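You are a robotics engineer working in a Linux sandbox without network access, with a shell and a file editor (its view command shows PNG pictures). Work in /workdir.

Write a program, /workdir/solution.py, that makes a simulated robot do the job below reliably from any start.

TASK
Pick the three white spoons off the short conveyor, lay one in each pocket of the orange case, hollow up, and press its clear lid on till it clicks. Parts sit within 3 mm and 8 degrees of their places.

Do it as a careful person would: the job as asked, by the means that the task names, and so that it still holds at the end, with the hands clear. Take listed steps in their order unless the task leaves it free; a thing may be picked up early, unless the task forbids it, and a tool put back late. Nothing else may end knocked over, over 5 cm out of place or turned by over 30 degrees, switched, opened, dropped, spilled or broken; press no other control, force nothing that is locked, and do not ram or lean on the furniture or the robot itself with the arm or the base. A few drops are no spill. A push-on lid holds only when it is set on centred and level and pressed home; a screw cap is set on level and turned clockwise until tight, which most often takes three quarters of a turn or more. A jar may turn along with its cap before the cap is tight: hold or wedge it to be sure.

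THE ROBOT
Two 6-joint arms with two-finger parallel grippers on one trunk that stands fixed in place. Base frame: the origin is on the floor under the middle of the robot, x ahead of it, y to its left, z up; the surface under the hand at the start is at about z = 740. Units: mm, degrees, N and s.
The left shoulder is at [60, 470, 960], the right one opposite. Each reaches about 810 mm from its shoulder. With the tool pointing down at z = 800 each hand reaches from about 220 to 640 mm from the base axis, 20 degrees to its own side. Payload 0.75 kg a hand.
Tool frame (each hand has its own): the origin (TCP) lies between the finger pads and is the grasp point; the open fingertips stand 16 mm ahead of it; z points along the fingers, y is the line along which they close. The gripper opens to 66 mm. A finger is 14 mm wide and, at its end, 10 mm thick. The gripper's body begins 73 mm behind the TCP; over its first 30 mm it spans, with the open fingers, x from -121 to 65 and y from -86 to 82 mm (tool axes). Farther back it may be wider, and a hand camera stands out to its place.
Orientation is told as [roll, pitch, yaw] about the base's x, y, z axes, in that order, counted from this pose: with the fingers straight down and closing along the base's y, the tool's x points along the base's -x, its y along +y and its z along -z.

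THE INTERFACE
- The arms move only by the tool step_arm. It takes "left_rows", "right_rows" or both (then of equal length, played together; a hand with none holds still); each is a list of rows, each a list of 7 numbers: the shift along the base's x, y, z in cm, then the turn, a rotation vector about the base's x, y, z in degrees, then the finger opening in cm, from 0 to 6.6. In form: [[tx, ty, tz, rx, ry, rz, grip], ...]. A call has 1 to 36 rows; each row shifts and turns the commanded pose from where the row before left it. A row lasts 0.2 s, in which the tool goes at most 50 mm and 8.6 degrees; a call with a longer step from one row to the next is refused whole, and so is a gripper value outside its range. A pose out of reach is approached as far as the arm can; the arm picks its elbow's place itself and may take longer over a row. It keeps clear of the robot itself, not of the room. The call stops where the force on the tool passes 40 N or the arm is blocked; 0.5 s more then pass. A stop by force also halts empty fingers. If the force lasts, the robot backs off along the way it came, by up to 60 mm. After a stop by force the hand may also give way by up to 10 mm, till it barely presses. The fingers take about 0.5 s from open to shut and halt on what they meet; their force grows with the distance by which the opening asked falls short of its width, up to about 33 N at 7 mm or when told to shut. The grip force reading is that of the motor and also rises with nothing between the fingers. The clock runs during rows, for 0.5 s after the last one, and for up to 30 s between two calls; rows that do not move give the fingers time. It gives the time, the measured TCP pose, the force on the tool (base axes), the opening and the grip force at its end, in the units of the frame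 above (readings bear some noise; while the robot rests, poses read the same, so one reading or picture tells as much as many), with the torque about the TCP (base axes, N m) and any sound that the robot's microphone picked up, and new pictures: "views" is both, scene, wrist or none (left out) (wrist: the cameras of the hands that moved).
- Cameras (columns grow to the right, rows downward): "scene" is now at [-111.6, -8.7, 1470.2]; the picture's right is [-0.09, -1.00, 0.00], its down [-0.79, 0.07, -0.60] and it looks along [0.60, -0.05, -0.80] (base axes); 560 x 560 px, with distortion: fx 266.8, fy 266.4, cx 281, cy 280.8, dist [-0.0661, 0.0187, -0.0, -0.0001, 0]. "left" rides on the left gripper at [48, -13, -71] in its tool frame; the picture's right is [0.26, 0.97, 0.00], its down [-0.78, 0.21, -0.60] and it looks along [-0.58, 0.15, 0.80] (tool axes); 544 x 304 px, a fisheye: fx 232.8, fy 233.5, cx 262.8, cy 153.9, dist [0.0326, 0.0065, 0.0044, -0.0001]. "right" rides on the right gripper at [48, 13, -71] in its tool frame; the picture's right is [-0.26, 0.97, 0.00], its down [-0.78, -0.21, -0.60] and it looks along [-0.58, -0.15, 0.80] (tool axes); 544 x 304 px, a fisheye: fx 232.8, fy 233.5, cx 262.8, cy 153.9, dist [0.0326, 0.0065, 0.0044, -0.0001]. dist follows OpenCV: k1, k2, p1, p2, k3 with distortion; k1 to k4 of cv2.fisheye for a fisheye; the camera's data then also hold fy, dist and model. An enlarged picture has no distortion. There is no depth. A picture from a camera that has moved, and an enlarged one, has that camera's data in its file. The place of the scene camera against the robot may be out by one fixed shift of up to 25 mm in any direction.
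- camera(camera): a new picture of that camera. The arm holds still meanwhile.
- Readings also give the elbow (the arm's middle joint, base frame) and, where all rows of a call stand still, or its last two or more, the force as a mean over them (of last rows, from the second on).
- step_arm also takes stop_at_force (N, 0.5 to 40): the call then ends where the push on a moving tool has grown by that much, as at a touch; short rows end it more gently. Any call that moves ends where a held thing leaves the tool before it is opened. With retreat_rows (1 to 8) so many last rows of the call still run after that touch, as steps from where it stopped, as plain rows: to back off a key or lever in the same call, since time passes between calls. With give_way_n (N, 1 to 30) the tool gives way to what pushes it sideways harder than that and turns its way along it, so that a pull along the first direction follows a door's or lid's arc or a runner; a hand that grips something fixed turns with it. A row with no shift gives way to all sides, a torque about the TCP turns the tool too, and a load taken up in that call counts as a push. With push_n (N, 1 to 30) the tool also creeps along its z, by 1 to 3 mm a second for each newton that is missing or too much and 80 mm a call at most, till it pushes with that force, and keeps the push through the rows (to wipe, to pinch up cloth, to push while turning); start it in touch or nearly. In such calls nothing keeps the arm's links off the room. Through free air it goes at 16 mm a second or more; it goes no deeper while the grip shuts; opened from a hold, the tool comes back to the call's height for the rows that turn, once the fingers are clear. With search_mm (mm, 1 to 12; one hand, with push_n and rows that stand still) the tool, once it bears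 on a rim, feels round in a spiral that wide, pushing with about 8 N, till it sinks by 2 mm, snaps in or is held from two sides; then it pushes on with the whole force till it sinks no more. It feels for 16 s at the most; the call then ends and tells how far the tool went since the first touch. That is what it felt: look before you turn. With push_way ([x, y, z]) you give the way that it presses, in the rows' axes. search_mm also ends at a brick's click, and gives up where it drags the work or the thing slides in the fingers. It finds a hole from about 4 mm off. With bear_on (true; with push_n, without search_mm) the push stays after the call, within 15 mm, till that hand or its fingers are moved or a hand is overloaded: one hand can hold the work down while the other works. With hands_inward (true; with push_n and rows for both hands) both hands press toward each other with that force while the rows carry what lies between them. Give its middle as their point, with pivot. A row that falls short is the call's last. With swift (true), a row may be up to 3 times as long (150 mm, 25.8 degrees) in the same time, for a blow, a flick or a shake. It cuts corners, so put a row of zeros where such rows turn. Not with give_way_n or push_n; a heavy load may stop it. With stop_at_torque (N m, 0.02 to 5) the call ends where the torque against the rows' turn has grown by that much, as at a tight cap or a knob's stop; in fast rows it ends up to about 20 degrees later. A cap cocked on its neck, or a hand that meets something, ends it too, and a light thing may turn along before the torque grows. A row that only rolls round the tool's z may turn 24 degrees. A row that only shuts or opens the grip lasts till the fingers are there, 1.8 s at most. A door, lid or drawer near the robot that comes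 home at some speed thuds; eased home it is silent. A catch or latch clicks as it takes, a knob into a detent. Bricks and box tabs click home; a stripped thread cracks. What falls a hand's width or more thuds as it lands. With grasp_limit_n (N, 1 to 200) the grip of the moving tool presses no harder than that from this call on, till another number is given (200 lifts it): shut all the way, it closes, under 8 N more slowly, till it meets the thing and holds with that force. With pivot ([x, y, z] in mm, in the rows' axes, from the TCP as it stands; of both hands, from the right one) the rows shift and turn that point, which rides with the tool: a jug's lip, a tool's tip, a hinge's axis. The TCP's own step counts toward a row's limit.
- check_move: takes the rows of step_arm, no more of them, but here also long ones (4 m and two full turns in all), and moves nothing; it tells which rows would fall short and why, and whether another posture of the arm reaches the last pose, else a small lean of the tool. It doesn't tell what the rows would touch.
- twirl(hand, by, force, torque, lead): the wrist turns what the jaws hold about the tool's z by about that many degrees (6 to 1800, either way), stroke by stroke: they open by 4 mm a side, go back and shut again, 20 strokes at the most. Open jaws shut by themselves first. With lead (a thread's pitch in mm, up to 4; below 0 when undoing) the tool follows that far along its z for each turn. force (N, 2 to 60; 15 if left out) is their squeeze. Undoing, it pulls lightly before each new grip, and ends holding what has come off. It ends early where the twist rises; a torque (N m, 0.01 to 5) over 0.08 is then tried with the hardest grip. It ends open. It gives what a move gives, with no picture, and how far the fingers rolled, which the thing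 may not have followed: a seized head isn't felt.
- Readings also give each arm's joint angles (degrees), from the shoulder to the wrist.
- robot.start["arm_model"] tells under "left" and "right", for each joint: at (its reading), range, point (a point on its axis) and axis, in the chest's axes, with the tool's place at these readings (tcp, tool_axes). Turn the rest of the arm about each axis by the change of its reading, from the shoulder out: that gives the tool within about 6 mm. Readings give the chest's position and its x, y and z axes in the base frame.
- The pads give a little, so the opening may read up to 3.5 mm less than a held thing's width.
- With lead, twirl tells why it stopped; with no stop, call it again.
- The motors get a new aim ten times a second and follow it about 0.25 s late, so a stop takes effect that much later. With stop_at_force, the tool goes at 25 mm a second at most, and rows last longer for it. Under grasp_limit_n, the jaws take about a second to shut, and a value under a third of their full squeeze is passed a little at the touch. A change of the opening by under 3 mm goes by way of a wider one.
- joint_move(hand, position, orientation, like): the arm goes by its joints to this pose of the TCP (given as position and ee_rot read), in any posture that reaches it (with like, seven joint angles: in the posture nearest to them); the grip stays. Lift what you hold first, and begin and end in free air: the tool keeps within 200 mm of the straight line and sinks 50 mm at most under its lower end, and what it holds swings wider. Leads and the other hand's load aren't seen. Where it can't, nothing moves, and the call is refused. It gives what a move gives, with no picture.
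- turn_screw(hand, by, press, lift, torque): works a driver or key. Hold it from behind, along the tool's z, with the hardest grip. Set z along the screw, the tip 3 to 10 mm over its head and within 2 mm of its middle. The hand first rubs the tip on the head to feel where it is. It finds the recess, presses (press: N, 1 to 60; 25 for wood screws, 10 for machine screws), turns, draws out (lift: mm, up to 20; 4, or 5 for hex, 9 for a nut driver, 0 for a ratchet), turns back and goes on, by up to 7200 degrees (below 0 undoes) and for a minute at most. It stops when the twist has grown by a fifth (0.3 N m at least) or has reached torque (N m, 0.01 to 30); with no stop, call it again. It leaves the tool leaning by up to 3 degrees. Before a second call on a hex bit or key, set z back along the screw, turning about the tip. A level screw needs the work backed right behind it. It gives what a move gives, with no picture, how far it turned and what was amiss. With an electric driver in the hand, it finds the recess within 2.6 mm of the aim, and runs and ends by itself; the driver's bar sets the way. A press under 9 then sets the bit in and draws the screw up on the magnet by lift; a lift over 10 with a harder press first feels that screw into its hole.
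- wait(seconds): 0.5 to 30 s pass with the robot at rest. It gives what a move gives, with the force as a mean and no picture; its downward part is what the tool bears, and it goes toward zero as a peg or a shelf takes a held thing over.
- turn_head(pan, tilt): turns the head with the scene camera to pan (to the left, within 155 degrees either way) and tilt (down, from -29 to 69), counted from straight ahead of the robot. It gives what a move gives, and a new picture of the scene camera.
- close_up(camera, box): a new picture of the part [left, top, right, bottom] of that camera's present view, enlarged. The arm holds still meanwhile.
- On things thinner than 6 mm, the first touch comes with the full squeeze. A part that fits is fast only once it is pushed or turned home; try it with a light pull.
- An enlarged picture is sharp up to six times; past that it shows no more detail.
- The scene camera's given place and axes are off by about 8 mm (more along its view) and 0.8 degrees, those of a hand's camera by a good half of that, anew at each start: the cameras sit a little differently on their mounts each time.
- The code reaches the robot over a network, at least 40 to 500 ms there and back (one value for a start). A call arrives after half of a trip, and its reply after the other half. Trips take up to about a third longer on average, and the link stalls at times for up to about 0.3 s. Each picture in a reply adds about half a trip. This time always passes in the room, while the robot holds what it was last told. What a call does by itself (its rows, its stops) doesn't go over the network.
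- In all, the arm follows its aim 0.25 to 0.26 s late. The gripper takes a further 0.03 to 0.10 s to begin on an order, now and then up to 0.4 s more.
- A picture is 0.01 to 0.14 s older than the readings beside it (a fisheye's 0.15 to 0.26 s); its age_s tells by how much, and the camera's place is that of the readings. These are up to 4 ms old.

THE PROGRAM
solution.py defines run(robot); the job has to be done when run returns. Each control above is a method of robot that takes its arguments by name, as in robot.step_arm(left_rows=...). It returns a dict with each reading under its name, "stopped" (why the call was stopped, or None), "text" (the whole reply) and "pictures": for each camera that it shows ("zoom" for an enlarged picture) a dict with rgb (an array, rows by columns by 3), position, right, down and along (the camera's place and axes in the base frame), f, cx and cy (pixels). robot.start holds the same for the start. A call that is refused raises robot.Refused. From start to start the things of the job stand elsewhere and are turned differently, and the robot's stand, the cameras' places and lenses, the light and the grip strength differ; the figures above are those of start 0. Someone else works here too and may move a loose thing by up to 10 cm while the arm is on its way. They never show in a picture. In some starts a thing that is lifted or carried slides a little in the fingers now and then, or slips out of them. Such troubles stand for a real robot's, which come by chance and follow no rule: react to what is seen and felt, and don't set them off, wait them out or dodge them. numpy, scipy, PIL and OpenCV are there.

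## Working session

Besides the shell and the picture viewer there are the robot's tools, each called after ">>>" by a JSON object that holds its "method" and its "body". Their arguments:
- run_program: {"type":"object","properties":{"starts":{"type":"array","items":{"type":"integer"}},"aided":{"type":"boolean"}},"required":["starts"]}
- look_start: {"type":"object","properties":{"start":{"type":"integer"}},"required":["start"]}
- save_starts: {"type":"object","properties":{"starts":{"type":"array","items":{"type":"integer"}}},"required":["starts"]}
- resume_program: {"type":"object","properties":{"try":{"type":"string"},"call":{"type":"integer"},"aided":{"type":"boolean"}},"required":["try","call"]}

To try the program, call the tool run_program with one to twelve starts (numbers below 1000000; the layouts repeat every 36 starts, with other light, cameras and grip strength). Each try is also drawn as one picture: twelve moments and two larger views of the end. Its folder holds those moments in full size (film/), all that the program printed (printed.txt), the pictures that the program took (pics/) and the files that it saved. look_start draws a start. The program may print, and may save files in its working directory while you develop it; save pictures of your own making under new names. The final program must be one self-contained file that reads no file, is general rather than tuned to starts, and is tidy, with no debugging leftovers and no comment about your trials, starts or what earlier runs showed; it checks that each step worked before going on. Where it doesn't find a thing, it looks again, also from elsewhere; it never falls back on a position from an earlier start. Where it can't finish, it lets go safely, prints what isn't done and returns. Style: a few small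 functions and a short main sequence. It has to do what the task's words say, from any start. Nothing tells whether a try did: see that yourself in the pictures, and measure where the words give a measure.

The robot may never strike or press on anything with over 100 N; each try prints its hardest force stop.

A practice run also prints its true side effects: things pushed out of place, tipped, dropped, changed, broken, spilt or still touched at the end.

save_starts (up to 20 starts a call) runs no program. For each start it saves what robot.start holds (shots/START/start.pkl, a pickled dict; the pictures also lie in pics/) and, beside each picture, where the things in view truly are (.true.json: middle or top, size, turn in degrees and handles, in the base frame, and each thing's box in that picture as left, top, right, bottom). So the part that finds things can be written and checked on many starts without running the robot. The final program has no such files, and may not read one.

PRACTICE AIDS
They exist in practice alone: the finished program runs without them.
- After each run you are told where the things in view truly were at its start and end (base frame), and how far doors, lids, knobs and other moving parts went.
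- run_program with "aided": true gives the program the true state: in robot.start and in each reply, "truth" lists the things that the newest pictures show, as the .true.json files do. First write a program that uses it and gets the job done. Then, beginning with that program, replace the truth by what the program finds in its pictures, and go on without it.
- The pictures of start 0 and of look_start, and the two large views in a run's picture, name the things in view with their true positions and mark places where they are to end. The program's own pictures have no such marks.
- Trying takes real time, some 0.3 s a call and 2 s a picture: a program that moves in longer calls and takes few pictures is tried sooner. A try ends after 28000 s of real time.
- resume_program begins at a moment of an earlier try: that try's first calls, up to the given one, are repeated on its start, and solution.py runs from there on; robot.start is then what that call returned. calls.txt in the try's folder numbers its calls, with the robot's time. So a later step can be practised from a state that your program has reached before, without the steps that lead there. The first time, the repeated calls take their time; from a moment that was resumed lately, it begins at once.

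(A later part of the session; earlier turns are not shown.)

```bash
cd /workdir && cat dev/geo.py dev/see.py
```

```text
"""Lay the three white spoons from the conveyor in the orange case and press its lid on.

Lengths are in mm, angles in degrees, poses are 4 x 4 matrices in the base frame. A thing's own frame has its
origin under its middle and x along its length (toward the tip, for a spoon).
"""
from collections import namedtuple
from contextlib import suppress
from itertools import islice, product

import cv2
import numpy as np
from numpy.linalg import inv, norm
from scipy.linalg import eigvalsh
from scipy.ndimage import map_coordinates, minimum_filter1d
from scipy.optimize import least_squares
from scipy.signal import fftconvolve
from scipy.spatial.transform import Rotation

TABLE, BELT, PLATFORM, TRAVEL = 740, 810, 840, 872
POCKET_FLOOR, INSERT_TOP, LID_SEAT, RAIL_LOW, RAIL_GAP = 14, 21, 15, 40, 10
SHOULDER = np.array([60, 470, 960])
JOINT_LOW = np.array([-165, -90, 30, -150, 15, -165])
JOINT_HIGH = np.array([165, 67, 165, 150, 118, 165])
BACKLASH, SOFTNESS = np.array([.2, .62, .14, 0, .04, .14]), .0205


class Setback(Exception):
    """A step did not work out."""


# ---------------------------------------------------------------- poses

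def frame(place=(0, 0, 0), turn=(0, 0, 0)):
    pose = np.eye(4)
    pose[:3, :3] = cv2.Rodrigues(np.radians(np.array(turn, float)))[0]
    pose[:3, 3] = place
    return pose


def turned(x=0, y=0, z=0):
    return frame(turn=(x, y, z))


def raised(pose, height):
    return frame((0, 0, height)) @ pose


def apply(pose, points):
    return np.asarray(points) @ pose[..., :3, :3].swapaxes(-1, -2) + pose[..., None, :3, 3]


def nudge(pose, step):
    """The pose shifted by step[:3] and turned about its own origin by step[3:], in the base's axes."""
    moved = turned(*step[3:]) @ pose
    moved[:3, 3] = pose[:3, 3] + step[:3]
    return moved


def gap(start, end):
    """The nudge that takes one pose to another."""
    turn = Rotation.from_matrix(end[:3, :3] @ start[:3, :3].T).as_rotvec(degrees=True)
    return np.r_[end[:3, 3] - start[:3, 3], turn]


def distance(one, other):
    return norm(one[:3, 3] - other[:3, 3])


def yaw_of(pose):
    return np.degrees(np.arctan2(pose[1, 0], pose[0, 0]))


def lying(pose, height):
    return frame((*pose[:2, 3], height), (0, 0, yaw_of(pose)))


def forward(joints, side):
    pan, lift, bend, roll, pitch, spin = joints
    return (frame(SHOULDER * (1, side, 1), (0, 0, -side * pan)) @ turned(y=lift)
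            @ frame((60, 0, 300), (0, bend - 90, 0)) @ frame((300, 0, 0), (-side * roll, 0, 0))
            @ turned(y=pitch) @ turned(x=-side * spin) @ frame((199.5, 0, 0), (0, 90, 0)))


def inverse(tool, side):
    """Joint angles for one tool pose or for a stack of them."""
    x, y, z = np.moveaxis(tool[..., :3, 3] - 199.5 * tool[..., :3, 2] - SHOULDER * (1, side, 1), -1, 0)
    upper, slant, span = np.hypot(60, 300), np.arctan2(60, 300), np.sqrt(x * x + y * y + z * z)
    pan = np.arctan2(y, x)
    lift = np.arccos(z / span) - np.arccos(np.clip((60 ** 2 + span ** 2) / (2 * upper * span), -1, 1))
    bend = np.arccos(np.clip((span ** 2 - upper ** 2 - 300 ** 2) / (600 * upper), -1, 1))
    sin, cos = np.sin(lift + bend), np.cos(lift + bend)
    forearm = [(sin * np.cos(pan), sin * np.sin(pan), cos), (-np.sin(pan), np.cos(pan), 0 * pan),
               (-cos * np.cos(pan), -cos * np.sin(pan), sin)]
    a, b, c = (np.einsum("i...,...ij->j...", np.array(axis), tool[..., :3, :3]) for axis in forearm)
    return np.degrees(np.stack([-side * pan, lift - slant, bend + slant, -side * np.arctan2(b[2], -c[2]),
                                np.arccos(np.clip(a[2], -1, 1)), -side * np.arctan2(a[1], -a[0])], -1))


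# ---------------------------------------------------------------- what the things look like

def warmth(rgb):
    return (rgb[..., 0] - rgb[..., 2]) / (rgb[..., 0] + 40)


def largest_patch(mask):
    _, labels = cv2.connectedComponents(np.uint8(mask))
    return labels == 1 + np.bincount(labels.ravel(), minlength=2)[1:].argmax()


def silhouette(rgb):
    """1 on all that stands before the pale, even wall."""
    grey = cv2.GaussianBlur(rgb.mean(2), (0, 0), 1.5)
    even = (np.hypot(*np.gradient(grey)) < .8) & (grey > .7 * np.percentile(grey, 70))
    wall = largest_patch(cv2.erode(np.uint8(even), np.ones((5, 5))))
    return 1 - cv2.dilate(np.float32(wall), cv2.getStructuringElement(cv2.MORPH_ELLIPSE, (13, 13)))


def box(half_length, half_width, low, high, y=0):
    return np.array(list(product((-half_length, half_length), (y - half_width, y + half_width), (low, high))))


def rounded_box(half_length, half_width, low, high, radius):
    core = box(half_length - radius, half_width - radius, low + radius, high - radius)
    ways = np.array([way for way in product((-1, 0, 1), repeat=3) if any(way)])
    return (core[:, None] + radius * ways / norm(ways, axis=1)[:, None]).reshape(-1, 3)


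def insert_face(notch, edge):
    """Top outline of one of the case's two blocks, each with three half pockets."""
    notch, mouth = [(-x, y) for x, y in notch] + notch[::-1], notch[0][1]
    corners = [(-92, edge), (-92, mouth), *((x + k, y) for k in (-60, 0, 60) for x, y in notch), (92, mouth), (92, edge)]
    return np.c_[corners, np.full(len(corners), INSERT_TOP)]


def spoon_solids():
    t = np.radians(np.arange(0, 360, 15))
    rim = np.c_[6.3 + 27.7 * np.cos(t), 17 * np.sin(t) * (1 - .1 * np.cos(t)), 8 + 0 * t]
    stub = np.array([(-14, 10.2, 8), (-34, 6.1, 8), (-34, 3.8, 0), (-14, 6.6, 1)])
    return [np.r_[rim, rim * (1, .97, .9)], np.r_[stub, stub * (1, -1, 1)]]


def fingers(width, length=47):
    tip = np.array([(7.9, 0, 17.3), (-2.1, 0, 17.3), (7.9, 1.7, 17.3), (-2.1, 1.7, 17.3)])
    root = np.array([(17.1, 4.6, -30), (-19.2, 4.6, -30), (17.1, 22.9, -30), (-19.2, 16.8, -30)])
    finger = np.r_[tip, tip + (root - tip) * length / 47.3] + (0, width / 2, 0)
    return Shape([finger, finger * (1, -1, 1)], silhouette)


# Convex solids give the silhouette, tint is high on the thing, faces are outlined by shadow inside it.
Shape = namedtuple("Shape", "solids tint faces", defaults=[()])
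SPOON = Shape(spoon_solids(), lambda rgb: np.sqrt(rgb.min(2) / 255))
UPTURNED = SPOON._replace(solids=[solid * (1, 1, -1) + (0, 0, 8) for solid in SPOON.solids])
HANDLE = Shape([rounded_box(22, 8, 12, 34, 2.8)], lambda rgb: np.clip(2 * warmth(rgb), 0, 1))
LID = Shape([box(95.5, 45.5, 0, 14), box(22, 8, 12, 34)], None)
CASE = Shape([box(96.3, 46.3, 2.5, 13), box(92, 12.4, 13, 21, 29.6), box(92, 13.75, 13, 21, -28.25)],
             lambda rgb: np.clip((warmth(rgb) - .04) / .235, 0, 1),
             [insert_face([(16.2, 17.2), (13.05, 26), (8.6, 32), (3.9, 35.5)], 42),
              insert_face([(13.9, -14.5), (9.55, -25), (7.25, -35.4)], -42)])
POCKETS = np.array([frame((x, 0, POCKET_FLOOR), (0, 0, 90)) for x in (-60, 0, 60)])
SEATS = np.array([frame((0, 0, LID_SEAT), (0, 0, yaw)) for yaw in (0, 180)])


# ---------------------------------------------------------------- finding them in pictures

FAR, NEAR = (18, 12, 8, 5, 3, 3), (6, 4, 4, 3, 2)


class Picture(namedtuple("Picture", "rgb clear pose focal centre")):
    """A pinhole picture; clear is 1 where nothing stands in the way."""

    def pixels(self, points):
        seen = apply(inv(self.pose), points)
        return self.centre + self.focal * seen[:, :2] / np.maximum(seen[:, 2:], 1)

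    def point(self, pixel, height):
        way = np.insert(pixel - self.centre, 2, self.focal, -1) @ self.pose[:3, :3].T
        return self.pose[:3, 3] + way * (height - self.pose[2, 3]) / way[..., 2:]

    def outline(self, solid, pose):
        return solid[cv2.convexHull(self.pixels(apply(pose, solid)).astype(np.float32), returnPoints=False)[:, 0]]

    def mask(self, shape, pose):
        mask = np.zeros(self.clear.shape, np.float32)
        for solid in shape.solids:
            points = apply(pose, solid)
            corners = np.clip(self.pixels(points[apply(inv(self.pose), points)[:, 2] > 5]), -2e4, 2e4)
            if len(corners):
                cv2.fillConvexPoly(mask, cv2.convexHull(np.round(corners * 16).astype(np.int32)), 1, shift=4)
        return mask

    def without(self, shape, pose, margin=4):
        hidden = cv2.dilate(self.mask(shape, pose), np.ones((2 * margin + 1,) * 2))
        return self._replace(clear=self.clear * (1 - hidden))

    def overhead(self, middle, reach, cell):
        """The view turned straight down, at `cell` mm a pixel in the level of `middle`."""
        size = 2 * (np.ones(2) * reach / cell).astype(int) + 1
        top = Picture(None, None, frame(self.pose[:3, 3], (180, 0, 0)), (self.pose[2, 3] - middle[2]) / cell, 0)
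        top = top._replace(centre=size // 2 - top.pixels([middle])[0])
        source, target = (np.c_[p.focal * np.eye(3, 2), (*p.centre, 1)] @ p.pose[:3, :3].T for p in (self, top))
        layers = cv2.GaussianBlur(np.dstack([self.rgb, self.clear]), (0, 0), max(.4 * self.focal / top.focal, .3))
        layers = cv2.warpPerspective(layers, target @ inv(source), tuple(size))
        return top._replace(rgb=layers[..., :3], clear=np.float32(layers[..., 3] > .99))


def camera_pose(data):
    axes = np.array([data["right"], data["down"], data["along"]]).T
    return frame(data["position"], Rotation.from_matrix(axes).as_rotvec(degrees=True))


def white_balance(rgb):
    """Channel gains that make the room, which is mostly grey and white, neutral."""
    lit = rgb[(rgb.min(2) > 60) & (rgb.max(2) < 245)].astype(np.float32)
    return 1 / np.median(lit / lit.mean(1, keepdims=True), axis=0)


def close_up(robot, camera, middle, half, gains):
    size = np.array(robot.start["pictures"][camera]["rgb"].shape[1::-1])
    half = min(half, size.min() / 2 - 1)
    middle = np.clip(middle, half, size - half)
    data = robot.close_up(camera=camera, box=[int(v) for v in (*middle - half, *middle + half)])["pictures"]["zoom"]
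    rgb = np.float32(data["rgb"] * gains)
    return Picture(rgb, np.ones_like(rgb[..., 0]), camera_pose(data), data["f"], np.array([data["cx"], data["cy"]]))


def sample(image, pixels, order=1, outside=np.nan):
    return map_coordinates(image, [pixels[..., 1], pixels[..., 0]], order=order, cval=outside)


def edge_points(picture, polygon, pose):
    """Points along a closed polygon and their outward normals in the picture."""
    corners = picture.pixels(apply(pose, polygon))
    sides = np.roll(corners, -1, 0) - corners
    lengths = norm(sides, axis=1)
    side = np.searchsorted(np.cumsum(lengths), along := np.arange(.01, lengths.sum(), max(5, lengths.sum() / 400)))
    rest = ((np.cumsum(lengths)[side] - along) / lengths[side])[:, None]
    normals = sides[side, ::-1] * (1, -1) / lengths[side, None]
    winding = np.sign(np.sum(corners[:, 0] * sides[:, 1] - corners[:, 1] * sides[:, 0]))
    return polygon[side] * rest + np.roll(polygon, -1, 0)[side] * (1 - rest), normals * winding


def nearest_fall(image, pixels, normals, reach):
    """How far along each normal the image falls most steeply, and how steeply."""
    steps = np.arange(-reach - 1, reach + 1.01, .5)
    values = sample(image, pixels[:, None] + steps[None, :, None] * normals[:, None])
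    falls = np.nan_to_num(values[:, :-2] - values[:, 2:])
    best = 1 + np.argmax(falls[:, 1:-1] * (1 - .3 * (steps[2:-2] / reach) ** 2), 1)
    before, peak, after = (falls[np.arange(len(best)), best + k] for k in (-1, 0, 1))
    return steps[best + 1] + np.clip((after - before) / np.maximum(2 * peak - before - after, 1e-6), -1, 1) / 4, peak


def visible_edges(picture, shape, pose, images, reach):
    """The shape's edge points in plain view, their normals, the pixels that match them and the match's strength."""
    mask, found = picture.mask(shape, pose), []
    polygons = [(picture.outline(solid, pose), 0) for solid in shape.solids] + [(face, 1) for face in shape.faces]
    for polygon, inner in polygons:
        points, normals = edge_points(picture, polygon, pose)
        pixels = picture.pixels(apply(pose, points))
        keep = (sample(mask, pixels + 2 * normals, 0, -1) == inner) & (sample(picture.clear, pixels, 0, 0) > 0)
        points, normals, pixels = points[keep], normals[keep], pixels[keep]
        shifts, falls = nearest_fall(images[inner], pixels, normals, reach)
        found.append((points, normals, pixels + shifts[:, None] * normals, np.clip((falls - .006) / .02, 0, 1)))
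    return map(np.concatenate, zip(*found))


def fit(picture, shape, guess, doubt, reaches=FAR):
    """The pose near `guess` that puts the shape's edges on the picture's, and how well: the share of the edges
    that agree, among those of the direction where it is least."""
    images = [cv2.GaussianBlur(image, (0, 0), 1) for image in (shape.tint(picture.rgb), picture.rgb[..., 2] / 255)]
    pose, prior = guess, np.diag(4 / np.square(doubt))
    for reach in reaches:
        points, normals, targets, strength = visible_edges(picture, shape, pose, images, reach)
        if len(points) < 15:
            return guess, 0

        def misses(trial):
            return ((targets - picture.pixels(apply(trial, points))) * normals).sum(1)

        for narrowing in (2, 3, 4, 5):
            miss = misses(pose)
            slopes = np.array([miss - misses(nudge(pose, step)) for step in np.eye(6) / 100]) * 100
            weighted = slopes * strength / (1 + (miss * narrowing / reach) ** 2) ** 2
            pose = nudge(pose, np.linalg.solve(weighted @ slopes.T + prior, weighted @ miss + prior @ gap(pose, guess)))
    agreeing = normals.T * strength * (abs(miss) < 1.3)
    return pose, eigvalsh(agreeing @ normals, normals.T @ normals + 2 * np.eye(2))[0]


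def best_of(fits):
    return max(fits, key=lambda result: result[1], default=(None, 0))


def refit(picture, shape, guess, doubt):
    return best_of(fit(picture, shape, guess, doubt, reaches) for reaches in (FAR, NEAR))


def matches(picture, shape, middle, reach, yaws):
    """Level poses round `middle` where the shape stands out from what is around it, the best first."""
    radius = norm(np.concatenate(shape.solids), axis=1).max() + 14
    cell = radius / 32
    top = picture.overhead(middle, np.add(reach, radius), cell)
    patch = picture.overhead(middle, radius, cell)
    tint = shape.tint(top.rgb)
    layers, scores = np.float32([top.clear, top.clear * tint, top.clear * tint ** 2]), []
    for yaw in yaws:
        inside = patch.mask(shape, frame(middle, (0, 0, yaw)))
        around = cv2.dilate(inside, np.ones((7, 7))) - inside
        kernels = np.array([part[::-1, ::-1] / part.sum() for part in (inside, around)])
        share, *sums = fftconvolve(layers[:, None], kernels[None], "valid", axes=(2, 3))
        mean, square = sums / np.maximum(share, .01)
        contrast = mean[0] - mean[1]
        noise = np.maximum(square - mean ** 2, 0).sum(0) * 2 + .01
        scores.append(contrast / np.sqrt(contrast ** 2 + noise) * np.clip(share.min(0) / .6, 0, 1))
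    best, which = np.max(scores, 0), np.argmax(scores, 0)
    while best.max() > .35:
        row, column = np.unravel_index(best.argmax(), best.shape)
        yield frame(top.point(np.add((column, row), len(inside) // 2), middle[2]), (0, 0, yaws[which[row, column]]))
        cv2.circle(best, (int(column), int(row)), 14, 0, -1)


def locate(picture, shape, middle, reach, doubt, yaws, least, flips=(0,)):
    """The pose of the one such thing within reach of `middle`, or None."""
    guesses = islice(matches(picture, shape, middle, reach, yaws), 2)
    pose, score = best_of(fit(picture, shape, guess @ turned(z=flip), doubt) for guess in guesses for flip in flips)
    return pose if score > least else None
```

```bash
cd /workdir && cat dev/arm.py dev/world.py; cat dev/dbg.py; cat dev/j.py
```

```text
# ---------------------------------------------------------------- the arms

def hovering(tool, height=TRAVEL):
    lifted = tool.copy()
    lifted[..., 2, 3] = np.maximum(tool[..., 2, 3], height)
    return lifted


def overlook(tool, height=TRAVEL):
    """The tool drawn back along its fingers to the height, where its camera sees what they point at."""
    backed = tool.copy()
    backed[..., :3, 3] += tool[..., :3, 2] * np.maximum(height - tool[..., 2:3, 3], 0) / tool[..., 2:3, 2]
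    return backed


class Arm:
    """One arm. Poses are where the tool truly is: the readings corrected by the joints' offsets."""

    def __init__(self, robot, name):
        self.robot, self.name, self.side = robot, name, 1 if name == "left" else -1
        self.offsets, self.slack, self.opening, self.gains = np.zeros(6), np.zeros(6), 66, np.ones(3)
        self.load = self.grasp = self.taken_from = None
        self.read(robot.start)
        self.given_mount = self.mount = inv(self.reading) @ camera_pose(robot.start["pictures"][name])
        self.home = frame((330, 500 * self.side, 1000), (0, 180, 0))

    def read(self, reply):
        self.reply, self.width = reply, reply[self.name + "_gripper_width"]
        self.joints = np.delete(reply[self.name + "_joint angles"], 2)
        turn = Rotation.from_euler("xyz", reply[self.name + "_ee_rot"], degrees=True).as_rotvec(degrees=True)
        self.reading = frame(reply[self.name + "_position"], turn) @ turned(y=180)

    def correction(self, joints, offsets):
        return forward(joints + offsets, self.side) @ inv(forward(joints, self.side))

    @property
    def pose(self):
        return self.correction(self.joints, self.offsets) @ self.reading

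    def play(self, steps, **options):
        rows = [[*map(float, step / np.array([10, 10, 10, 1, 1, 1])), self.opening / 10] for step in steps]
        for first in range(0, len(rows), 36):
            self.read(self.robot.step_arm(**{self.name + "_rows": rows[first:first + 36]}, **options))
            if self.reply["stopped"]:
                self.slack = np.zeros(6)
                raise Setback(self.reply["stopped"])

    def follow(self, poses):
        """Go through the poses, the first being the present one, and take up the joints' backlash on the way."""
        path = inverse(np.array(poses), self.side) - self.offsets
        aim, steps = forward(path[0] + self.slack, self.side), []
        for before, joints in zip(path, path[1:]):
            self.slack = np.where(abs(joints - before) > .03, np.sign(joints - before) * BACKLASH, self.slack)
            step = gap(aim, aim := forward(joints + self.slack, self.side))
            parts = int(max(norm(step[:3]) / 32, norm(step[3:]) / 7.5)) + 1
            steps += [step / parts] * parts
        self.play(steps + [np.zeros(6)])

    def move(self, goal, stride=12):
        """A straight move."""
        start = self.pose
        way = gap(start, goal)
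        count = int(max(norm(way[:3]) / stride, norm(way[3:]) / 4)) + 1
        self.follow([nudge(start, way * part) for part in np.linspace(0, 1, count + 1)])

    def settle(self, goal, within=(.8, .8, 1, .7, .7, .6), tries=8):
        """Move to the goal and correct until the readings agree with it; ease off if something holds the hand up."""
        pushed = 0
        for _ in range(tries):
            way = gap(self.pose, goal)
            if (abs(way) < within).all():
                return
            self.move(aim := nudge(self.pose, way * np.where(abs(way) < 3, .85, 1)))
            pushed += self.pose[2, 3] - aim[2, 3]
            if pushed > 8:
                return self.move(raised(self.pose, pushed - 5))

    def swing(self, start, goal):
        """Poses that lead from one to the other by the joints, the height changing evenly."""
        start, end = inverse(start, self.side), inverse(goal, self.side)
        count = int(abs(end - start).max() / 6) + 2
        poses = np.array([forward(joints, self.side) for joints in np.linspace(start, end, count)])
        poses[:, 2, 3] = np.linspace(poses[0, 2, 3], poses[-1, 2, 3], count)
        return poses

    def travel(self, goal, height=TRAVEL, opening=None):
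        """Rise clear of everything on the table, then set the fingers and swing over to the goal."""
        if self.pose[2, 3] < height - 12:
            self.move(hovering(self.pose, height))
        self.opening = self.opening if opening is None else opening
        self.follow(self.swing(self.pose, goal))

    def park(self):
        if norm(gap(self.pose, self.home)) > 40:
            self.travel(self.home, opening=66)

    def grip(self, opening, **options):
        self.opening = opening
        self.play(np.zeros((2, 6)), **options)

    def pressing(self, start, force):
        """Where to aim, from a touch at `start`, for the soft joints to press straight down with this force."""
        joints = inverse(start, self.side)
        levers = np.array([forward(joints + step, self.side)[2, 3] - start[2, 3] for step in np.eye(6)])
        return forward(joints - SOFTNESS * force * levers, self.side)

    def look(self):
        picture = close_up(self.robot, self.name, np.array([263, 152]), 150, self.gains)
        return picture._replace(pose=self.pose @ self.mount).without(fingers(self.width, 72), self.pose, 5)

    def measure_camera(self):
        """Find the hand camera's colour cast and its place on the hand, from two like views of the fingers."""
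        mounts, doubt = [], (6, 6, 6, .6, .6, .6)
        for yaw in (-30, -45, -15, -55):
            self.travel(frame((380, 330 * self.side, 1050), (0, 0, yaw * self.side)) @ turned(y=132))
            picture, shape = self.look(), fingers(self.width)
            self.gains = self.gains * white_balance(picture.rgb)
            picture = picture._replace(clear=np.ones_like(picture.clear), pose=self.given_mount)
            seen, _ = best_of(fit(picture, shape, frame(picture.pose[:3, 2] * shift), doubt, (24, 16, 10, 6, 3, 3))
                              for shift in (-12, 0, 12))
            seen, score = fit(picture, shape._replace(tint=lambda rgb: -rgb.mean(2) / 255), seen, doubt, NEAR)
            if score > .45:
                self.mount = inv(seen) @ self.given_mount
                if any(norm(gap(self.mount, other)) < 1.5 for other in mounts):
                    return self.park()
                mounts.append(self.mount)
        raise Setback(f"the {self.name} camera does not show its fingers")


# ---------------------------------------------------------------- the workplace

LEVEL, FLAT = (8, 8, 1, .5, .5, 15), (8, 8, 4, .05, .05, 15)
LOOSE, TILTED, ROUGH = (8, 8, 4, 1.5, 1.5, 15), (8, 8, 2, 8, 8, 15), (20, 20, 20, 1, 1, 15)
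HAND = np.array([(68, 25, -60), (60, 25, -110), (65, 50, -75), (30, 86, -73), (-30, 86, -73), (-75, 50, -78), (-121, 45, -88), (-121, 45, -150)])
FINGER = np.array([(x * s, y, z) for s in (-1, 1) for x, y, z in ((7, 0, 16), (7, 10, 16), (12, 15, -7), (18, 22, -30))])
HALF_TURN, FULL_TURN = range(0, 180, 10), range(0, 360, 10)


def is_white(picture, spoon):
    bowl = picture.mask(Shape(SPOON.solids[:1], None), spoon) * picture.clear > 0
    return bowl.any() and np.median(warmth(picture.rgb[bowl])) < .15


def is_hollow_up(picture, spoon):
    """Whether the dark cells between the ribs of its stub show."""
    points = list(product(np.arange(-32, -17, .5), (-1.5, 0, 1.5), [7.5]))
    light = sample(picture.rgb.min(2) * picture.clear, picture.pixels(apply(spoon, points)), outside=0).reshape(-1, 3).mean(1)
    ribs = np.minimum(np.maximum.accumulate(light), np.maximum.accumulate(light[::-1])[::-1])
    return (ribs - light).max() > .07 * light.max()


class Workplace:
    """Where the conveyor, the case, the lid and the loose white spoons were last seen, and what is done."""

    def __init__(self, robot):
        self.robot, self.arms = robot, [Arm(robot, "left"), Arm(robot, "right")]
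        self.head = robot.turn_head(pan=0, tilt=50)["pictures"]["scene"]
        self.gains, self.head_fix = white_balance(self.head["rgb"]), np.eye(4)
        self.belt = self.conveyor = self.rail = self.scorched = self.case = self.lid = None
        self.sightings, self.spoons, self.upturned, self.failures, self.filled = [], [], [], [], set()
        self.closed, self.calibrated, self.setbacks = False, False, 0

    def head_view(self, pose, solid):
        """A close-up of a solid by the head camera."""
        head = Picture(None, None, self.head_fix @ camera_pose(self.head), self.head["f"], np.array([self.head["cx"], self.head["cy"]]))
        corners = head.pixels(apply(pose, solid))
        picture = close_up(self.robot, "scene", corners.mean(0), np.ptp(corners, axis=0).max() / 2, self.gains)
        return picture._replace(pose=self.head_fix @ picture.pose)

    def overview(self):
        """The table from above, joined from two close-ups taken with the arms out of the way."""
        for arm in self.arms:
            arm.park()
        halves = [self.head_view(frame((430, y, TABLE)), box(215, 280, 0, 60)) for y in (-250, 250)]
        right, left = (half.overhead((480, 0, 780), (310, 600), 1) for half in halves)
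        top = right._replace(rgb=np.where(left.clear[..., None] > 0, left.rgb, right.rgb),
                             clear=np.maximum(left.clear, right.clear))
        self.find_belt(top)
        return top

    def find_belt(self, top):
        blue, brown = (cv2.morphologyEx(np.uint8(warmth(rgb) * top.clear > .17), cv2.MORPH_OPEN, np.ones((7, 7)))
                       for rgb in (top.rgb[..., ::-1], top.rgb))
        blue = top.point(np.argwhere(largest_patch(blue))[:, ::-1], BELT)
        if len(blue) < 15000:
            raise Setback("the conveyor is not to be seen")
        low, high = np.percentile(blue, (1, 99), axis=0)
        brown = top.point(np.argwhere(brown)[:, ::-1], BELT + 6)
        self.scorched = brown[brown[:, 0] > low[0] - 12]
        self.belt, half = frame((low + high) / 2) @ frame((0, 0, TABLE - BELT)), (high[1] - low[1]) / 2
        track = np.concatenate([box(67, 0, RAIL_LOW, BELT - TABLE, y) for y in np.linspace(-half - 25, half + 25, 40)])
        self.conveyor = Shape([track, box(67, 33, 0, BELT - TABLE + 4, half + 47)], None)
        self.rail = Shape([track * (6 / 67, 1, 1) - (61, 0, 0)], None)

    def overhang(self, pose):
        """How far the case or the lid reaches under the conveyor's near rail."""
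        return apply(pose, CASE.solids[0])[:, 0].max() - apply(self.belt, self.conveyor.solids[0])[:, 0].min()

    def relief(self, leaving_out=None):
        """A function that gives the height of the furniture and the things under any points."""
        def cells(points):
            return np.clip((points[..., :2] + (0, 800)) / 2, 0, (499, 799)).astype(np.int32)

        table, feet, wall = box(235, 600, -1, 0, -150), box(100, 300, 0, 1), box(200, 900, 0, 2000) + (385, 0, 0)
        solids = [apply(self.belt, solid) for solid in (table, feet, wall, *self.conveyor.solids)]
        solids.append(box(192, 800, 0, PLATFORM))
        for shape, pose in ((CASE, self.case), (LID, self.lid), *((SPOON, pose) for pose in self.spoons)):
            if pose is not None and pose is not leaving_out:
                solids += [apply(pose, solid) for solid in shape.solids]
        heights = np.zeros((800, 500), np.float32)
        for solid in sorted(solids, key=lambda solid: solid[:, 2].max()):
            cv2.fillConvexPoly(heights, cv2.convexHull(cells(solid)), float(solid[:, 2].max()))
        heights[tuple(cells(self.scorched).T[::-1])] = BELT + 8
        return lambda points: heights[tuple(np.moveaxis(cells(points), -1, 0)[::-1])]

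    def unhidden(self, picture, thing):
        """The picture without the conveyor, if that could hide a part of the thing."""
        return picture.without(self.conveyor, self.belt) if thing[2, 3] < BELT - 20 else picture

    def view(self, arm, thing):
        return self.unhidden(arm.look(), thing)

    def find_case(self, picture, doubt=LEVEL):
        beside = picture.without(self.conveyor, self.belt, 0)
        return locate(beside, CASE, (380, 0, TABLE), (170, 470), doubt, HALF_TURN, .28, (0, 180))

    def find_lid(self, picture):
        """The lid on its seat if it has been pressed on; else on the table, else loose on the filled case."""
        seat, beside = self.case @ SEATS[0], picture.without(self.conveyor, self.belt)
        lid, score = fit(picture, HANDLE, seat, LEVEL, NEAR)
        if not (self.closed and score > .35):
            lid = locate(beside.without(CASE, self.case), HANDLE, (380, 0, TABLE), (170, 500), LEVEL, HALF_TURN, .35)
        if lid is None and len(self.filled) == 3:
            lid = locate(beside, HANDLE, seat[:3, 3], 100, LEVEL, HALF_TURN, .4)
        return lid if lid is not None and self.failures_at(lid) < 4 else None

    def find_spoons(self, picture, middle=(450, 0, 780), reach=(280, 520)):
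        """Note what looks like a white spoon, either way round or up, on the belt, the table, the case or the lid."""
        ground = self.relief()
        for guess in islice(matches(picture.without(self.rail, self.belt, 1), SPOON, middle, reach, FULL_TURN), 20):
            pixel = picture.pixels(apply(guess, [(0, 0, 8)]))[0]
            places = [picture.point(pixel, height + 8) - (0, 0, 8) for height in (BELT, TABLE + 17, TABLE)]
            places = [frame(place, (0, 0, yaw_of(guess))) for place in places if place[2] - 5 < ground(place) < PLATFORM]
            if places and is_white(seen := self.unhidden(picture, places[0]), places[0]):
                for start in (places[0], places[0] @ frame((9, 0, 0), (0, 0, 180))):
                    sighting = *refit(seen, SPOON, start, TILTED), SPOON
                    if not is_hollow_up(seen, sighting[0]):
                        sighting = *refit(seen, UPTURNED, start, TILTED), UPTURNED
                    self.sightings.append(sighting)

    def holds_spoon(self, picture, pocket):
        """Whether the pocket shows a white spoon, hollow up, that is not seen much better askew on it than in it."""
        pose, seated = fit(picture, SPOON, pocket, LOOSE, NEAR)
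        askew = max((score for other, score, _ in self.sightings if distance(other, pocket) < 31), default=0)
        return is_white(picture, pocket) and is_hollow_up(picture, pose) and seated > askew - .35

    def choose_spoons(self, least):
        """Take the best sightings outside the filled pockets for the loose spoons, preferring those that show ribs."""
        for pose, score, shape in sorted(self.sightings, key=lambda seen: -seen[1] - .2 * (seen[2] is SPOON)):
            known = self.spoons + [self.case @ POCKETS[k] for k in self.filled]
            believed = score > (.3 if self.on_case(pose) else least) and self.failures_at(pose) < 6
            if believed and len(known) < 3 and all(distance(pose, other) > 31 for other in known):
                self.spoons.append(lying(pose, pose[2, 3]))
                if shape is UPTURNED:
                    self.upturned.append(self.spoons[-1])

    def failures_at(self, pose):
        return sum(distance(pose, other) < 12 for other in self.failures)

    def on_case(self, pose):
        return (abs((inv(self.case) @ pose)[:3, 3]) < (105, 55, 40)).all()

    def astray(self):
        return [pose for pose in self.spoons if self.on_case(pose)]

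    def survey(self):
        top = self.overview()
        self.sightings, self.spoons, self.upturned, self.case, self.lid = [], [], [], self.find_case(top), None
        if self.case is None:
            return
        self.lid = self.find_lid(top)
        if not self.closed:
            near = self.head_view(self.case, box(125, 75, 0, 30))
            if self.lid is not None:
                top, near = top.without(HANDLE, self.lid), near.without(HANDLE, self.lid)
            self.find_spoons(top.without(CASE, self.case))
            self.find_spoons(near, raised(self.case, 17)[:3, 3], 110)
            self.filled = {k for k in self.filled if self.holds_spoon(near, self.case @ POCKETS[k])}
            self.choose_spoons(.5)

    def lacks_something(self):
        return self.case is None or (self.lid is None if len(self.filled) == 3 else not self.spoons)

    def search(self):
        """Look over the table with the hand cameras for what the head camera has missed."""
        for arm in self.arms:
            for y in (330, 110):
                arm.travel(viewpoints(arm, (self.belt[0, 3] - 70, y * arm.side, 780), self.relief(), 1, 380)[0])
                picture = arm.look()
                self.case = self.find_case(picture, LOOSE) if self.case is None else self.case
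                if self.case is not None:
                    self.lid = self.find_lid(picture) if self.lid is None else self.lid
                    self.find_spoons(picture)
            arm.park()
        for least in (.5, .3):
            if not self.spoons:
                self.choose_spoons(least)


def strain(arm, tools, ground, opening=66, height=TRAVEL):
    """How awkward each tool pose and the way to it are: infinite if out of reach or too near something."""
    def clearance(side):
        points = apply(tools[room > 0], np.r_[side, side * (1, -1, 1)])
        return (points[..., 2] - ground(points)).min(-1)

    joints = inverse(np.stack([tools, hovering(tools, height), overlook(tools, height)]), arm.side) - arm.offsets
    room = np.minimum(joints - JOINT_LOW, JOINT_HIGH - joints).min((0, -1))
    cost, body, tips = np.full(room.shape, np.inf), clearance(HAND), clearance(FINGER + (0, opening / 2, 0))
    penalty = 2 * np.exp(-room[room > 0] / 4) + 3 * np.exp(-abs(body) / 10) + 4 * (tips < -2)
    cost[room > 0] = np.where((body > 7) & (tips > -6), penalty, np.inf)
    return np.where(tools[..., 2, 2] < -.35, cost, np.inf)


def viewpoints(arm, target, ground, count, nearest=220):
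    """Tool poses, near the target and well apart, from which the hand camera looks at it."""
    angles = product(range(0, 360, 20), range(180, 105, -10), range(0, 360, 20))
    bearings = np.array([frame(target, (0, 0, a)) @ turned(y=b) @ turned(z=c) for a, b, c in angles])
    for away in range(nearest, 800, 40):
        tools = bearings @ frame((0, .15 * away, -away)) @ inv(arm.mount)
        tools = tools[(tools[:, 2, 3] > TRAVEL) & (tools[:, 2, 2] < -.75)]
        tools = tools[strain(arm, tools, ground) < .5]
        if len(tools) > 3 * count:
            wrists, chosen = inverse(tools, arm.side)[:, 3:], [np.argmin(tools[:, 2, 2])]
            while len(chosen) < count:
                chosen.append(norm(wrists[:, None] - wrists[chosen], axis=2).min(1).argmax())
            return tools[sorted(chosen, key=lambda k: wrists[k, 2])]
    raise Setback(f"the {arm.name} camera cannot be brought to bear")


def case_views(place, arm, case):
    """Joint readings, the case as seen from each by the uncorrected arm, and how far off it was."""
    views = []
    for tool in viewpoints(arm, case[:3, 3], place.relief(), 5):
        arm.travel(tool)
        picture = arm.look()
        seen = locate(picture, CASE, case[:3, 3], 80, (20, 20, 15, 4, 4, 8), yaw_of(case) + np.arange(-10, 11, 5), .5)
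        if seen is not None:
            views.append((arm, arm.joints, seen, distance(seen, picture.pose)))
    arm.park()
    if len(views) < 3:
        raise Setback(f"the {arm.name} camera does not show the case")
    return views


def calibrate(place):
    """Find both arms' joint offsets and the head camera's true place from views of the case."""
    for arm in place.arms:
        arm.measure_camera()
    before = place.find_case(place.overview(), ROUGH)
    if before is None:
        raise Setback("the case is not to be seen")
    views = [view for arm in place.arms for view in case_views(place, arm, lying(before, TABLE))]

    def misses(unknown):
        case, offsets = frame((*unknown[:2], TABLE), (0, 0, unknown[2])), dict(zip(place.arms, unknown[3:].reshape(2, 6)))
        gaps = [gap(case, arm.correction(joints, offsets[arm]) @ seen) / (1, 1, 1, .4, .4, .4) * 210 / away
                for arm, joints, seen, away in views]
        return np.r_[np.ravel(gaps), unknown[3:] / np.tile((2, .4, .4, 3, 3, 3), 2)]

    solved = least_squares(misses, np.r_[before[:2, 3], yaw_of(before), np.zeros(12)], loss="soft_l1")
    after = place.find_case(place.overview(), ROUGH)
    if after is None or norm(gap(before, after)) > 12 or np.percentile(abs(solved.fun), 92) > 3:
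        raise Setback("the views of the case do not agree")
    for arm, offsets in zip(place.arms, solved.x[3:].reshape(2, 6)):
        arm.offsets = offsets
    place.head_fix, place.calibrated = frame((*solved.x[:2], TABLE), (0, 0, solved.x[2])) @ inv(after), True



import pickle,time as _time,functools,builtins
_OUT=[]
def print(*a):
    line=' '.join(map(str,a)); _OUT.append(line)
    if line.startswith(('Done','Not done')): builtins.print(line[:8],sum(l.startswith('Starting') for l in _OUT),'setbacks')
LOG=[]; np.set_printoptions(suppress=True,precision=1,linewidth=200); TRUTH={}; SHOTS=[]
class Spy:
    def __init__(s,r): s._r=r; s.start=r.start; s.Refused=r.Refused; LOG.append(('start',{},r.start))
    def __getattr__(s,k):
        f=getattr(s._r,k)
        def g(**kw):
            r=f(**kw); LOG.append((k,kw,r))
            if r.get('stopped') or r.get('heard'): print('  #',len(LOG)-1,r.get('time_s'),(r.get('stopped') or '')[:90],r.get('heard') or '')
            return r
        return g
def _tp(name,near=None):
    ts=[t for t in LOG[-1][2].get('truth',[]) if t['name']==name]
    if not ts: return None
    t=min(ts,key=lambda t:norm(np.subtract(t['centre'],near))) if near is not None else ts[0]
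    return t
def _f(T): return f"({T[0,3]:.1f} {T[1,3]:.1f} {T[2,3]:.1f} y{yaw_of(T):.1f} r{np.degrees(np.arcsin(T[2,1])):.1f} p{np.degrees(np.arcsin(T[2,0])):.1f})"
def _t(t): return '' if t is None else f"true {t['centre']} y{t['yaw']} t{t['tilt']}"
def _name(sh): return 'long spoon' if sh is SPOON or sh is UPTURNED else 'case lid' if sh is HANDLE else 'spoon case'
def _wrap(name,after=None,before=None):
    f=globals()[name]
    def g(*a,**k):
        if before: before(*a,**k)
        r=f(*a,**k)
        if after: after(r,*a,**k)
        return r
    globals()[name]=g
_last=[None]; _fits=[]
_wrap('fit',lambda r,*a,**k:(_last.__setitem__(0,r),_fits.append(r)))
def _seen(r,p,sh,ex,*a):
    _last[0]=next((f for f in _fits[::-1] if (f[0][:3,3]==r[:3,3]).all()),_last[0])
    if KEEP: SHOTS.append((len(LOG)-1,p,sh,r))
    if p.pose[2,3]<500: print(f'    {len(LOG)-1} held {_name(sh)}',gap(ex,r),f'{_last[0][1]:.2f}',_t(_tp(_name(sh),LOG[-1][2]['pictures']['zoom']['position'])))
    else: print(f'    {len(LOG)-1} {_name(sh)}',_f(r),'d',gap(ex,r)[[0,1,2,5]],f'{_last[0][1]:.2f}',_t(_tp(_name(sh),r[:3,3])))
KEEP=False
def _watch(name):
    f=globals()[name]
    def g(p,sh,ex,*a):
        try: r=f(p,sh,ex,*a)
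        except Setback:
            print(f'    {len(LOG)-1} FAILED',name,_name(sh),'expected',_f(ex),'last',_f(_fits[-1][0]),f'{_fits[-1][1]:.2f}',_t(_tp(_name(sh),ex[:3,3])))
            if KEEP: SHOTS.append((len(LOG)-1,p,sh,_fits[-1][0]))
            raise
        _seen(r,p,sh,ex); return r
    globals()[name]=g
_watch('spot'); _watch('confirm')
def _now(): return next(r['time_s'] for _,_,r in LOG[::-1] if 'time_s' in r)
_sv=Workplace.survey
_STATES={}
def _survey(s):
    _sv(s); _STATES[len(LOG)-1]=pickle.dumps(({k:(v if k not in('conveyor','rail') else v.solids) for k,v in vars(s).items() if k not in('robot','arms','head','sightings')},[{k:v for k,v in vars(a).items() if k not in('robot','reply','load')} for a in s.arms]))
    _sv2(s)
def _sv2(s):
    pass; print('survey',len(LOG)-1,_now(),'case',s.case is not None and _f(s.case),'lid',s.lid is not None and _f(s.lid),[tuple(T[:3,3].round().astype(int).tolist())+(round(yaw_of(T)),) for T in s.spoons],s.filled,*[_t(_tp('long spoon',T[:3,3])) for T in s.spoons if s.on_case(T)],*['UPTURNED '+_f(T) for T in s.upturned],'tilts',sorted({(tuple(t['centre']),t['tilt']) for x in LOG[-3:] for t in x[2].get('truth',[]) if t['name']=='long spoon' and t['tilt']}))
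Workplace.survey=_survey
_wrap('pick_up',None,lambda place,r:print(f"plan {len(LOG)-1} {r.part.name} {r.arm.name} cost {r.cost:.1f} from {_f(r.source)} lean {np.degrees(np.arcsin(r.grasp[2,0])):.0f} roll {np.degrees(np.arcsin(r.grasp[2,1])):.0f} to {_f(r.stop)} {r.goal}"))
_wrap('rake',lambda r,arm,tool,shift,force:print('    slid',len(LOG)-1,arm.name,_f(tool),shift,force))
_wrap('calibrate',lambda r,place:print('calibrated',len(LOG)-1,[a.offsets for a in place.arms],[gap(a.given_mount,a.mount) for a in place.arms]))
_wrap('pick_up',lambda r,place,c:print('    gripped',len(LOG)-1,c.arm.width,c.arm.reply[c.arm.name+'_gripper_force']))
_stl=Arm.settle
def _settle0(a,g,*b,**k):
    n=len(LOG); _stl(a,g,*b,**k); print('      settle',len(LOG)-1,len(LOG)-n,gap(g,a.pose),a.reply[a.name+'_ft_force'])
Arm.settle=_settle0
def _rel():
    c,l=_tp('spoon case'),_tp('case lid')
    if c and l: return _t(c)+' lid '+str(np.subtract(l['centre'],c['centre']))+f" {(l['yaw']-c['yaw']+90)%180-90} t{l['tilt']}"
_wrap('hook_on',lambda r,arm,case,tool,corner:print('    hooked',len(LOG)-1,corner,gap(case@tool,arm.pose),arm.reply[arm.name+'_ft_force'],_rel()))
_wrap('press',lambda r,arm:print('    pressed',len(LOG)-1,r,[(LOG[-k][2][arm.name+'_ft_force']) for k in(3,2)],arm.reply[arm.name+'_ft_force'],_rel()))
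_run=run
def run(robot):
    robot=Spy(robot)
    try: _run(robot)
    finally:
        if not KEEP: pickle.dump(LOG,open('log.pkl','wb')); pickle.dump(_STATES,open('states.pkl','wb')); open('dbg.txt','w').write('\n'.join(_OUT)+'\n')
"""judge from the last truth: j.py RUNPREFIX"""
import pickle,sys,glob,numpy as np,re
for d in sorted(glob.glob(f'/workdir/runs/{sys.argv[1]}*')):
    L=pickle.load(open(d+'/log.pkl','rb')); tr=next((r['truth'] for k,kw,r in L[::-1] if r.get('truth')),None); t0=L[0][2].get('truth')
    o=''
    if tr:
        c=[t for t in tr if t['name']=='spoon case'][0]; a=np.radians(c['yaw']); R=np.array([[np.cos(a),np.sin(a)],[-np.sin(a),np.cos(a)]]); c0=[t for t in t0 if t['name']=='spoon case'][0]
        for t in tr:
            if t['name']=='long spoon':
                e=R@np.subtract(t['centre'],c['centre'])[:2]; k=round(e[0]/60); o+=f" [{e[0]-60*k:+.1f} {e[1]:+.1f} z{t['centre'][2]:.0f} y{(t['yaw']-c['yaw']-90+180)%360-180:.0f} t{t['tilt']}]"
            if t['name']=='case lid': o+=f" lid z{t['centre'][2]:.0f}"
        o+=f" case moved {np.linalg.norm(np.subtract(c['centre'],c0['centre'])):.0f} {c['yaw']-c0['yaw']:.0f}"
    T=open(d+'/dbg.txt').read().splitlines()
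    print(d.split('/')[-1],T[-1][:8],o)
    for i,l in enumerate(T):
        if l.startswith('Starting'): print('     ',l[25:70],'|',T[i-1].strip()[:150])
        elif l.startswith('  #') and 'snap' not in l: print('     ',l.strip()[:130])
```

```bash
cd /workdir && ls runs | tail -12 && python3 dev/j.py 056 2>&1 | cut -c1-220 | head -90
```

```text
054_start99
055_start99
056_start104
056_start50
056_start61
056_start65
056_start72
056_start79
056_start81
056_start86
056_start88
056_start98
056_start104 Done: th  [+2.4 -0.2 z758 y-1 t0] [-1.2 -0.7 z758 y0 t0] [-3.4 +0.5 z758 y3 t0] lid z771 case moved 62 0
      something holds the fingers up | settle 49 3 [ 0.9 -1.1  5.7 -0.4 -0.4  0.1] [-1.8, 0.6, 2.7]
      the lid has slid in the fingers | 171 spoon case (334.4 104.9 736.9 y-73.5 r0.3 p0.1) d [-0.5  1.1  1.5  0.1] 0.54 true [339.0, 105.0, 750.0] y-73.0 t0
      # 191 560.4 stopped in row 9 (left hand): the held thing left the tool; the commanded pose is now the
      stopped in row 9 (left hand): the held thing  | # 191 560.4 stopped in row 9 (left hand): the held thing left the tool; the commanded pose is now the
056_start50 Done: th  [+0.8 +1.4 z758 y0 t0] [+0.6 +0.4 z758 y0 t0] [+0.0 +0.0 z758 y0 t0] lid z771 case moved 23 -8
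      the spoon has not gone down into its pocket | 115 long spoon (346.0 132.0 753.4 y14.7 r-0.0 p0.9) d [1.2 3.2 0.  1.6] 0.81 true [344.0, 134.0, 758.0] y14.0 t0
      the spoon has not gone down into its pocket | 140 long spoon (346.9 128.7 753.4 y13.3 r-1.1 p0.4) d [ 2.4 -0.6 -0.1  0.3] 0.80 true [345.0, 131.0, 758.0] y13.0 t0
056_start61 Done: th  [-1.0 +1.1 z758 y0 t0] [-2.1 -0.2 z758 y2 t0] [+0.0 +0.0 z758 y0 t0] lid z771 case moved 7 0
      the lid has slid in the fingers | 151 spoon case (348.3 141.0 738.0 y88.0 r-0.2 p0.0) d [ 0.9  0.5  1.1 -0.2] 0.81 true [344.0, 144.0, 750.0] y87.0 t0
056_start65 Done: th  [+0.5 +0.7 z758 y0 t0] [+0.0 +0.0 z758 y0 t0] [+0.7 +1.9 z758 y0 t0] lid z771 case moved 8 0
      a thing is no longer where it was | 70 FAILED spot long spoon expected (484.0 87.7 810.0 y44.6 r0.0 p0.0) last (351.3 337.6 753.6 y-18.6 r0.1 p-0.0) 0.56 true [483.0, 143.0, 814.0] y70.0
056_start72 Done: th  [-0.6 +0.7 z758 y0 t0] [+0.2 +1.0 z758 y0 t0] [-1.2 +0.7 z758 y0 t0] lid z771 case moved 106 -14
      something holds the fingers up | settle 49 3 [ 1.2 -0.7  5.2 -0.2 -0.4  0.1] [1.9, -4.3, 0.4]
056_start79 Done: th  [-1.0 +1.0 z758 y0 t0] [-1.0 -0.0 z758 y0 t0] [-2.1 +2.9 z758 y7 t3] lid z771 case moved 33 -11
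      # 119 307.9 stopped in row 18 (right hand): the held thing left the tool; the commanded pose is now th
      stopped in row 18 (right hand): the held thin | # 119 307.9 stopped in row 18 (right hand): the held thing left the tool; the commanded pose is now th
      the spoon has not gone down into its pocket | 147 long spoon (364.8 -84.4 753.4 y179.5 r2.0 p-0.5) d [-2.3 -0.8  0.8 -0. ] 0.78 true [358.0, -86.0, 758.0] y179.0 t0
      the spoon has not gone down into its pocket | 175 long spoon (368.3 -83.5 755.6 y-179.8 r2.1 p-7.8) d [ 1.1 -0.   2.6  0.3] 0.80 true [362.0, -85.0, 760.0] y180.0 t8
056_start81 Done: th  [+0.3 +0.7 z758 y-1 t0] [+0.0 +0.0 z758 y0 t0] [-0.3 -0.7 z758 y0 t0] lid z771 case moved 19 6
      a thing is no longer where it was | 105 FAILED spot long spoon expected (470.1 -15.6 809.9 y77.5 r0.0 p0.0) last (445.2 4.9 809.9 y82.5 r0.4 p0.2) 0.04 true [454.0, 73.0, 814.0] y100.0 t
056_start86 Done: th  [-0.4 +0.6 z758 y0 t0] [+0.9 +1.3 z758 y0 t0] [-0.7 +1.2 z758 y1 t0] lid z771 case moved 64 -8
      # 199 538.1 stopped in row 1 (left hand): the held thing left the tool; the commanded pose is now the
      stopped in row 1 (left hand): the held thing  | # 199 538.1 stopped in row 1 (left hand): the held thing left the tool; the commanded pose is now the
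056_start88 Done: th  [-0.0 +1.0 z758 y0 t0] [+1.0 +2.0 z758 y1 t0] [-0.0 +1.0 z758 y0 t0] lid z771 case moved 7 0
      the spoon has not gone down into its pocket | 122 long spoon (356.9 81.3 752.9 y-2.4 r0.9 p-0.2) d [ 2.1 -0.8  1.2 -1.2] 0.93 true [355.0, 80.0, 758.0] y-2.0 t0
      # 168 478.2 stopped in row 9 (right hand): the held thing left the tool; the commanded pose is now the
      stopped in row 9 (right hand): the held thing | # 168 478.2 stopped in row 9 (right hand): the held thing left the tool; the commanded pose is now the
056_start98 Not done  [+0.0 +0.6 z758 y-2 t0] [+3.1 +0.5 z759 y-2 t7] [+18.1 -1.7 z758 y96 t3] lid z757 case moved 11 -3
      # 102 245.8 stopped in row 21 (right hand): the held thing left the tool; the commanded pose is now th
      stopped in row 21 (right hand): the held thin | # 102 245.8 stopped in row 21 (right hand): the held thing left the tool; the commanded pose is now th
      something holds the fingers up | settle 137 5 [ 0.9 -1.1  5.6 -0.1 -0.5 -0.2] [-14.1, 11.7, 1.2]
      the fingers missed the upturned spoon | settle 174 2 [ 1.  -0.5 -0.4 -0.1 -0.1  0. ] [10.6, -8.2, -1.4]
      the fingers missed the upturned spoon | settle 281 5 [-0.2  0.3 -0.7  0.4 -0.  -0.2] [-0.6, 0.5, -3.4]
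      # 333 903.3 stopped in row 27 (left hand): the held thing left the tool; the commanded pose is now the
      stopped in row 27 (left hand): the held thing | # 333 903.3 stopped in row 27 (left hand): the held thing left the tool; the commanded pose is now the
      # 351 953.3 stopped in row 9 (left hand): the held thing left the tool; the commanded pose is now the
      stopped in row 9 (left hand): the held thing  | # 351 953.3 stopped in row 9 (left hand): the held thing left the tool; the commanded pose is now the
      something holds the fingers up | settle 364 3 [ 1.1 -1.4  5.2 -0.6 -0.5  0.2] [1.8, -2.3, 0.7]
      something holds the fingers up | settle 377 3 [ 0.5 -0.2  4.9 -0.2 -0.3  0.4] [-3.5, 1.3, 2.5]
      something holds the fingers up | settle 390 3 [ 2.  -2.7  5.  -0.7 -0.5 -0.2] [0.5, -1.6, 3.0]
      something holds the fingers up | settle 403 3 [ 0.9 -0.4  4.9 -0.4 -0.2 -0.2] [1.3, -2.7, 1.8]
      something holds the fingers up | settle 416 3 [ 0.5 -1.1  4.9 -0.3 -0.2 -0.4] [-2.4, 1.8, 0.8]
      something holds the fingers up | settle 429 3 [ 0.7 -0.5  5.1 -0.4 -0.1  0.1] [-0.3, 0.3, 1.0]
      # 451 1304.1 stopped in row 2 (left hand): the force on the tool passed its limit at 40 N (the readings
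      stopped in row 2 (left hand): the force on th | # 451 1304.1 stopped in row 2 (left hand): the force on the tool passed its limit at 40 N (the readings
      the spoon has not gone down into its pocket | 482 long spoon (328.9 203.2 755.4 y-171.3 r3.8 p1.2) d [-1.2  2.4  1.6 -2.4] 0.92 true [337.0, 200.0, 759.0] y-172.0 t7
```

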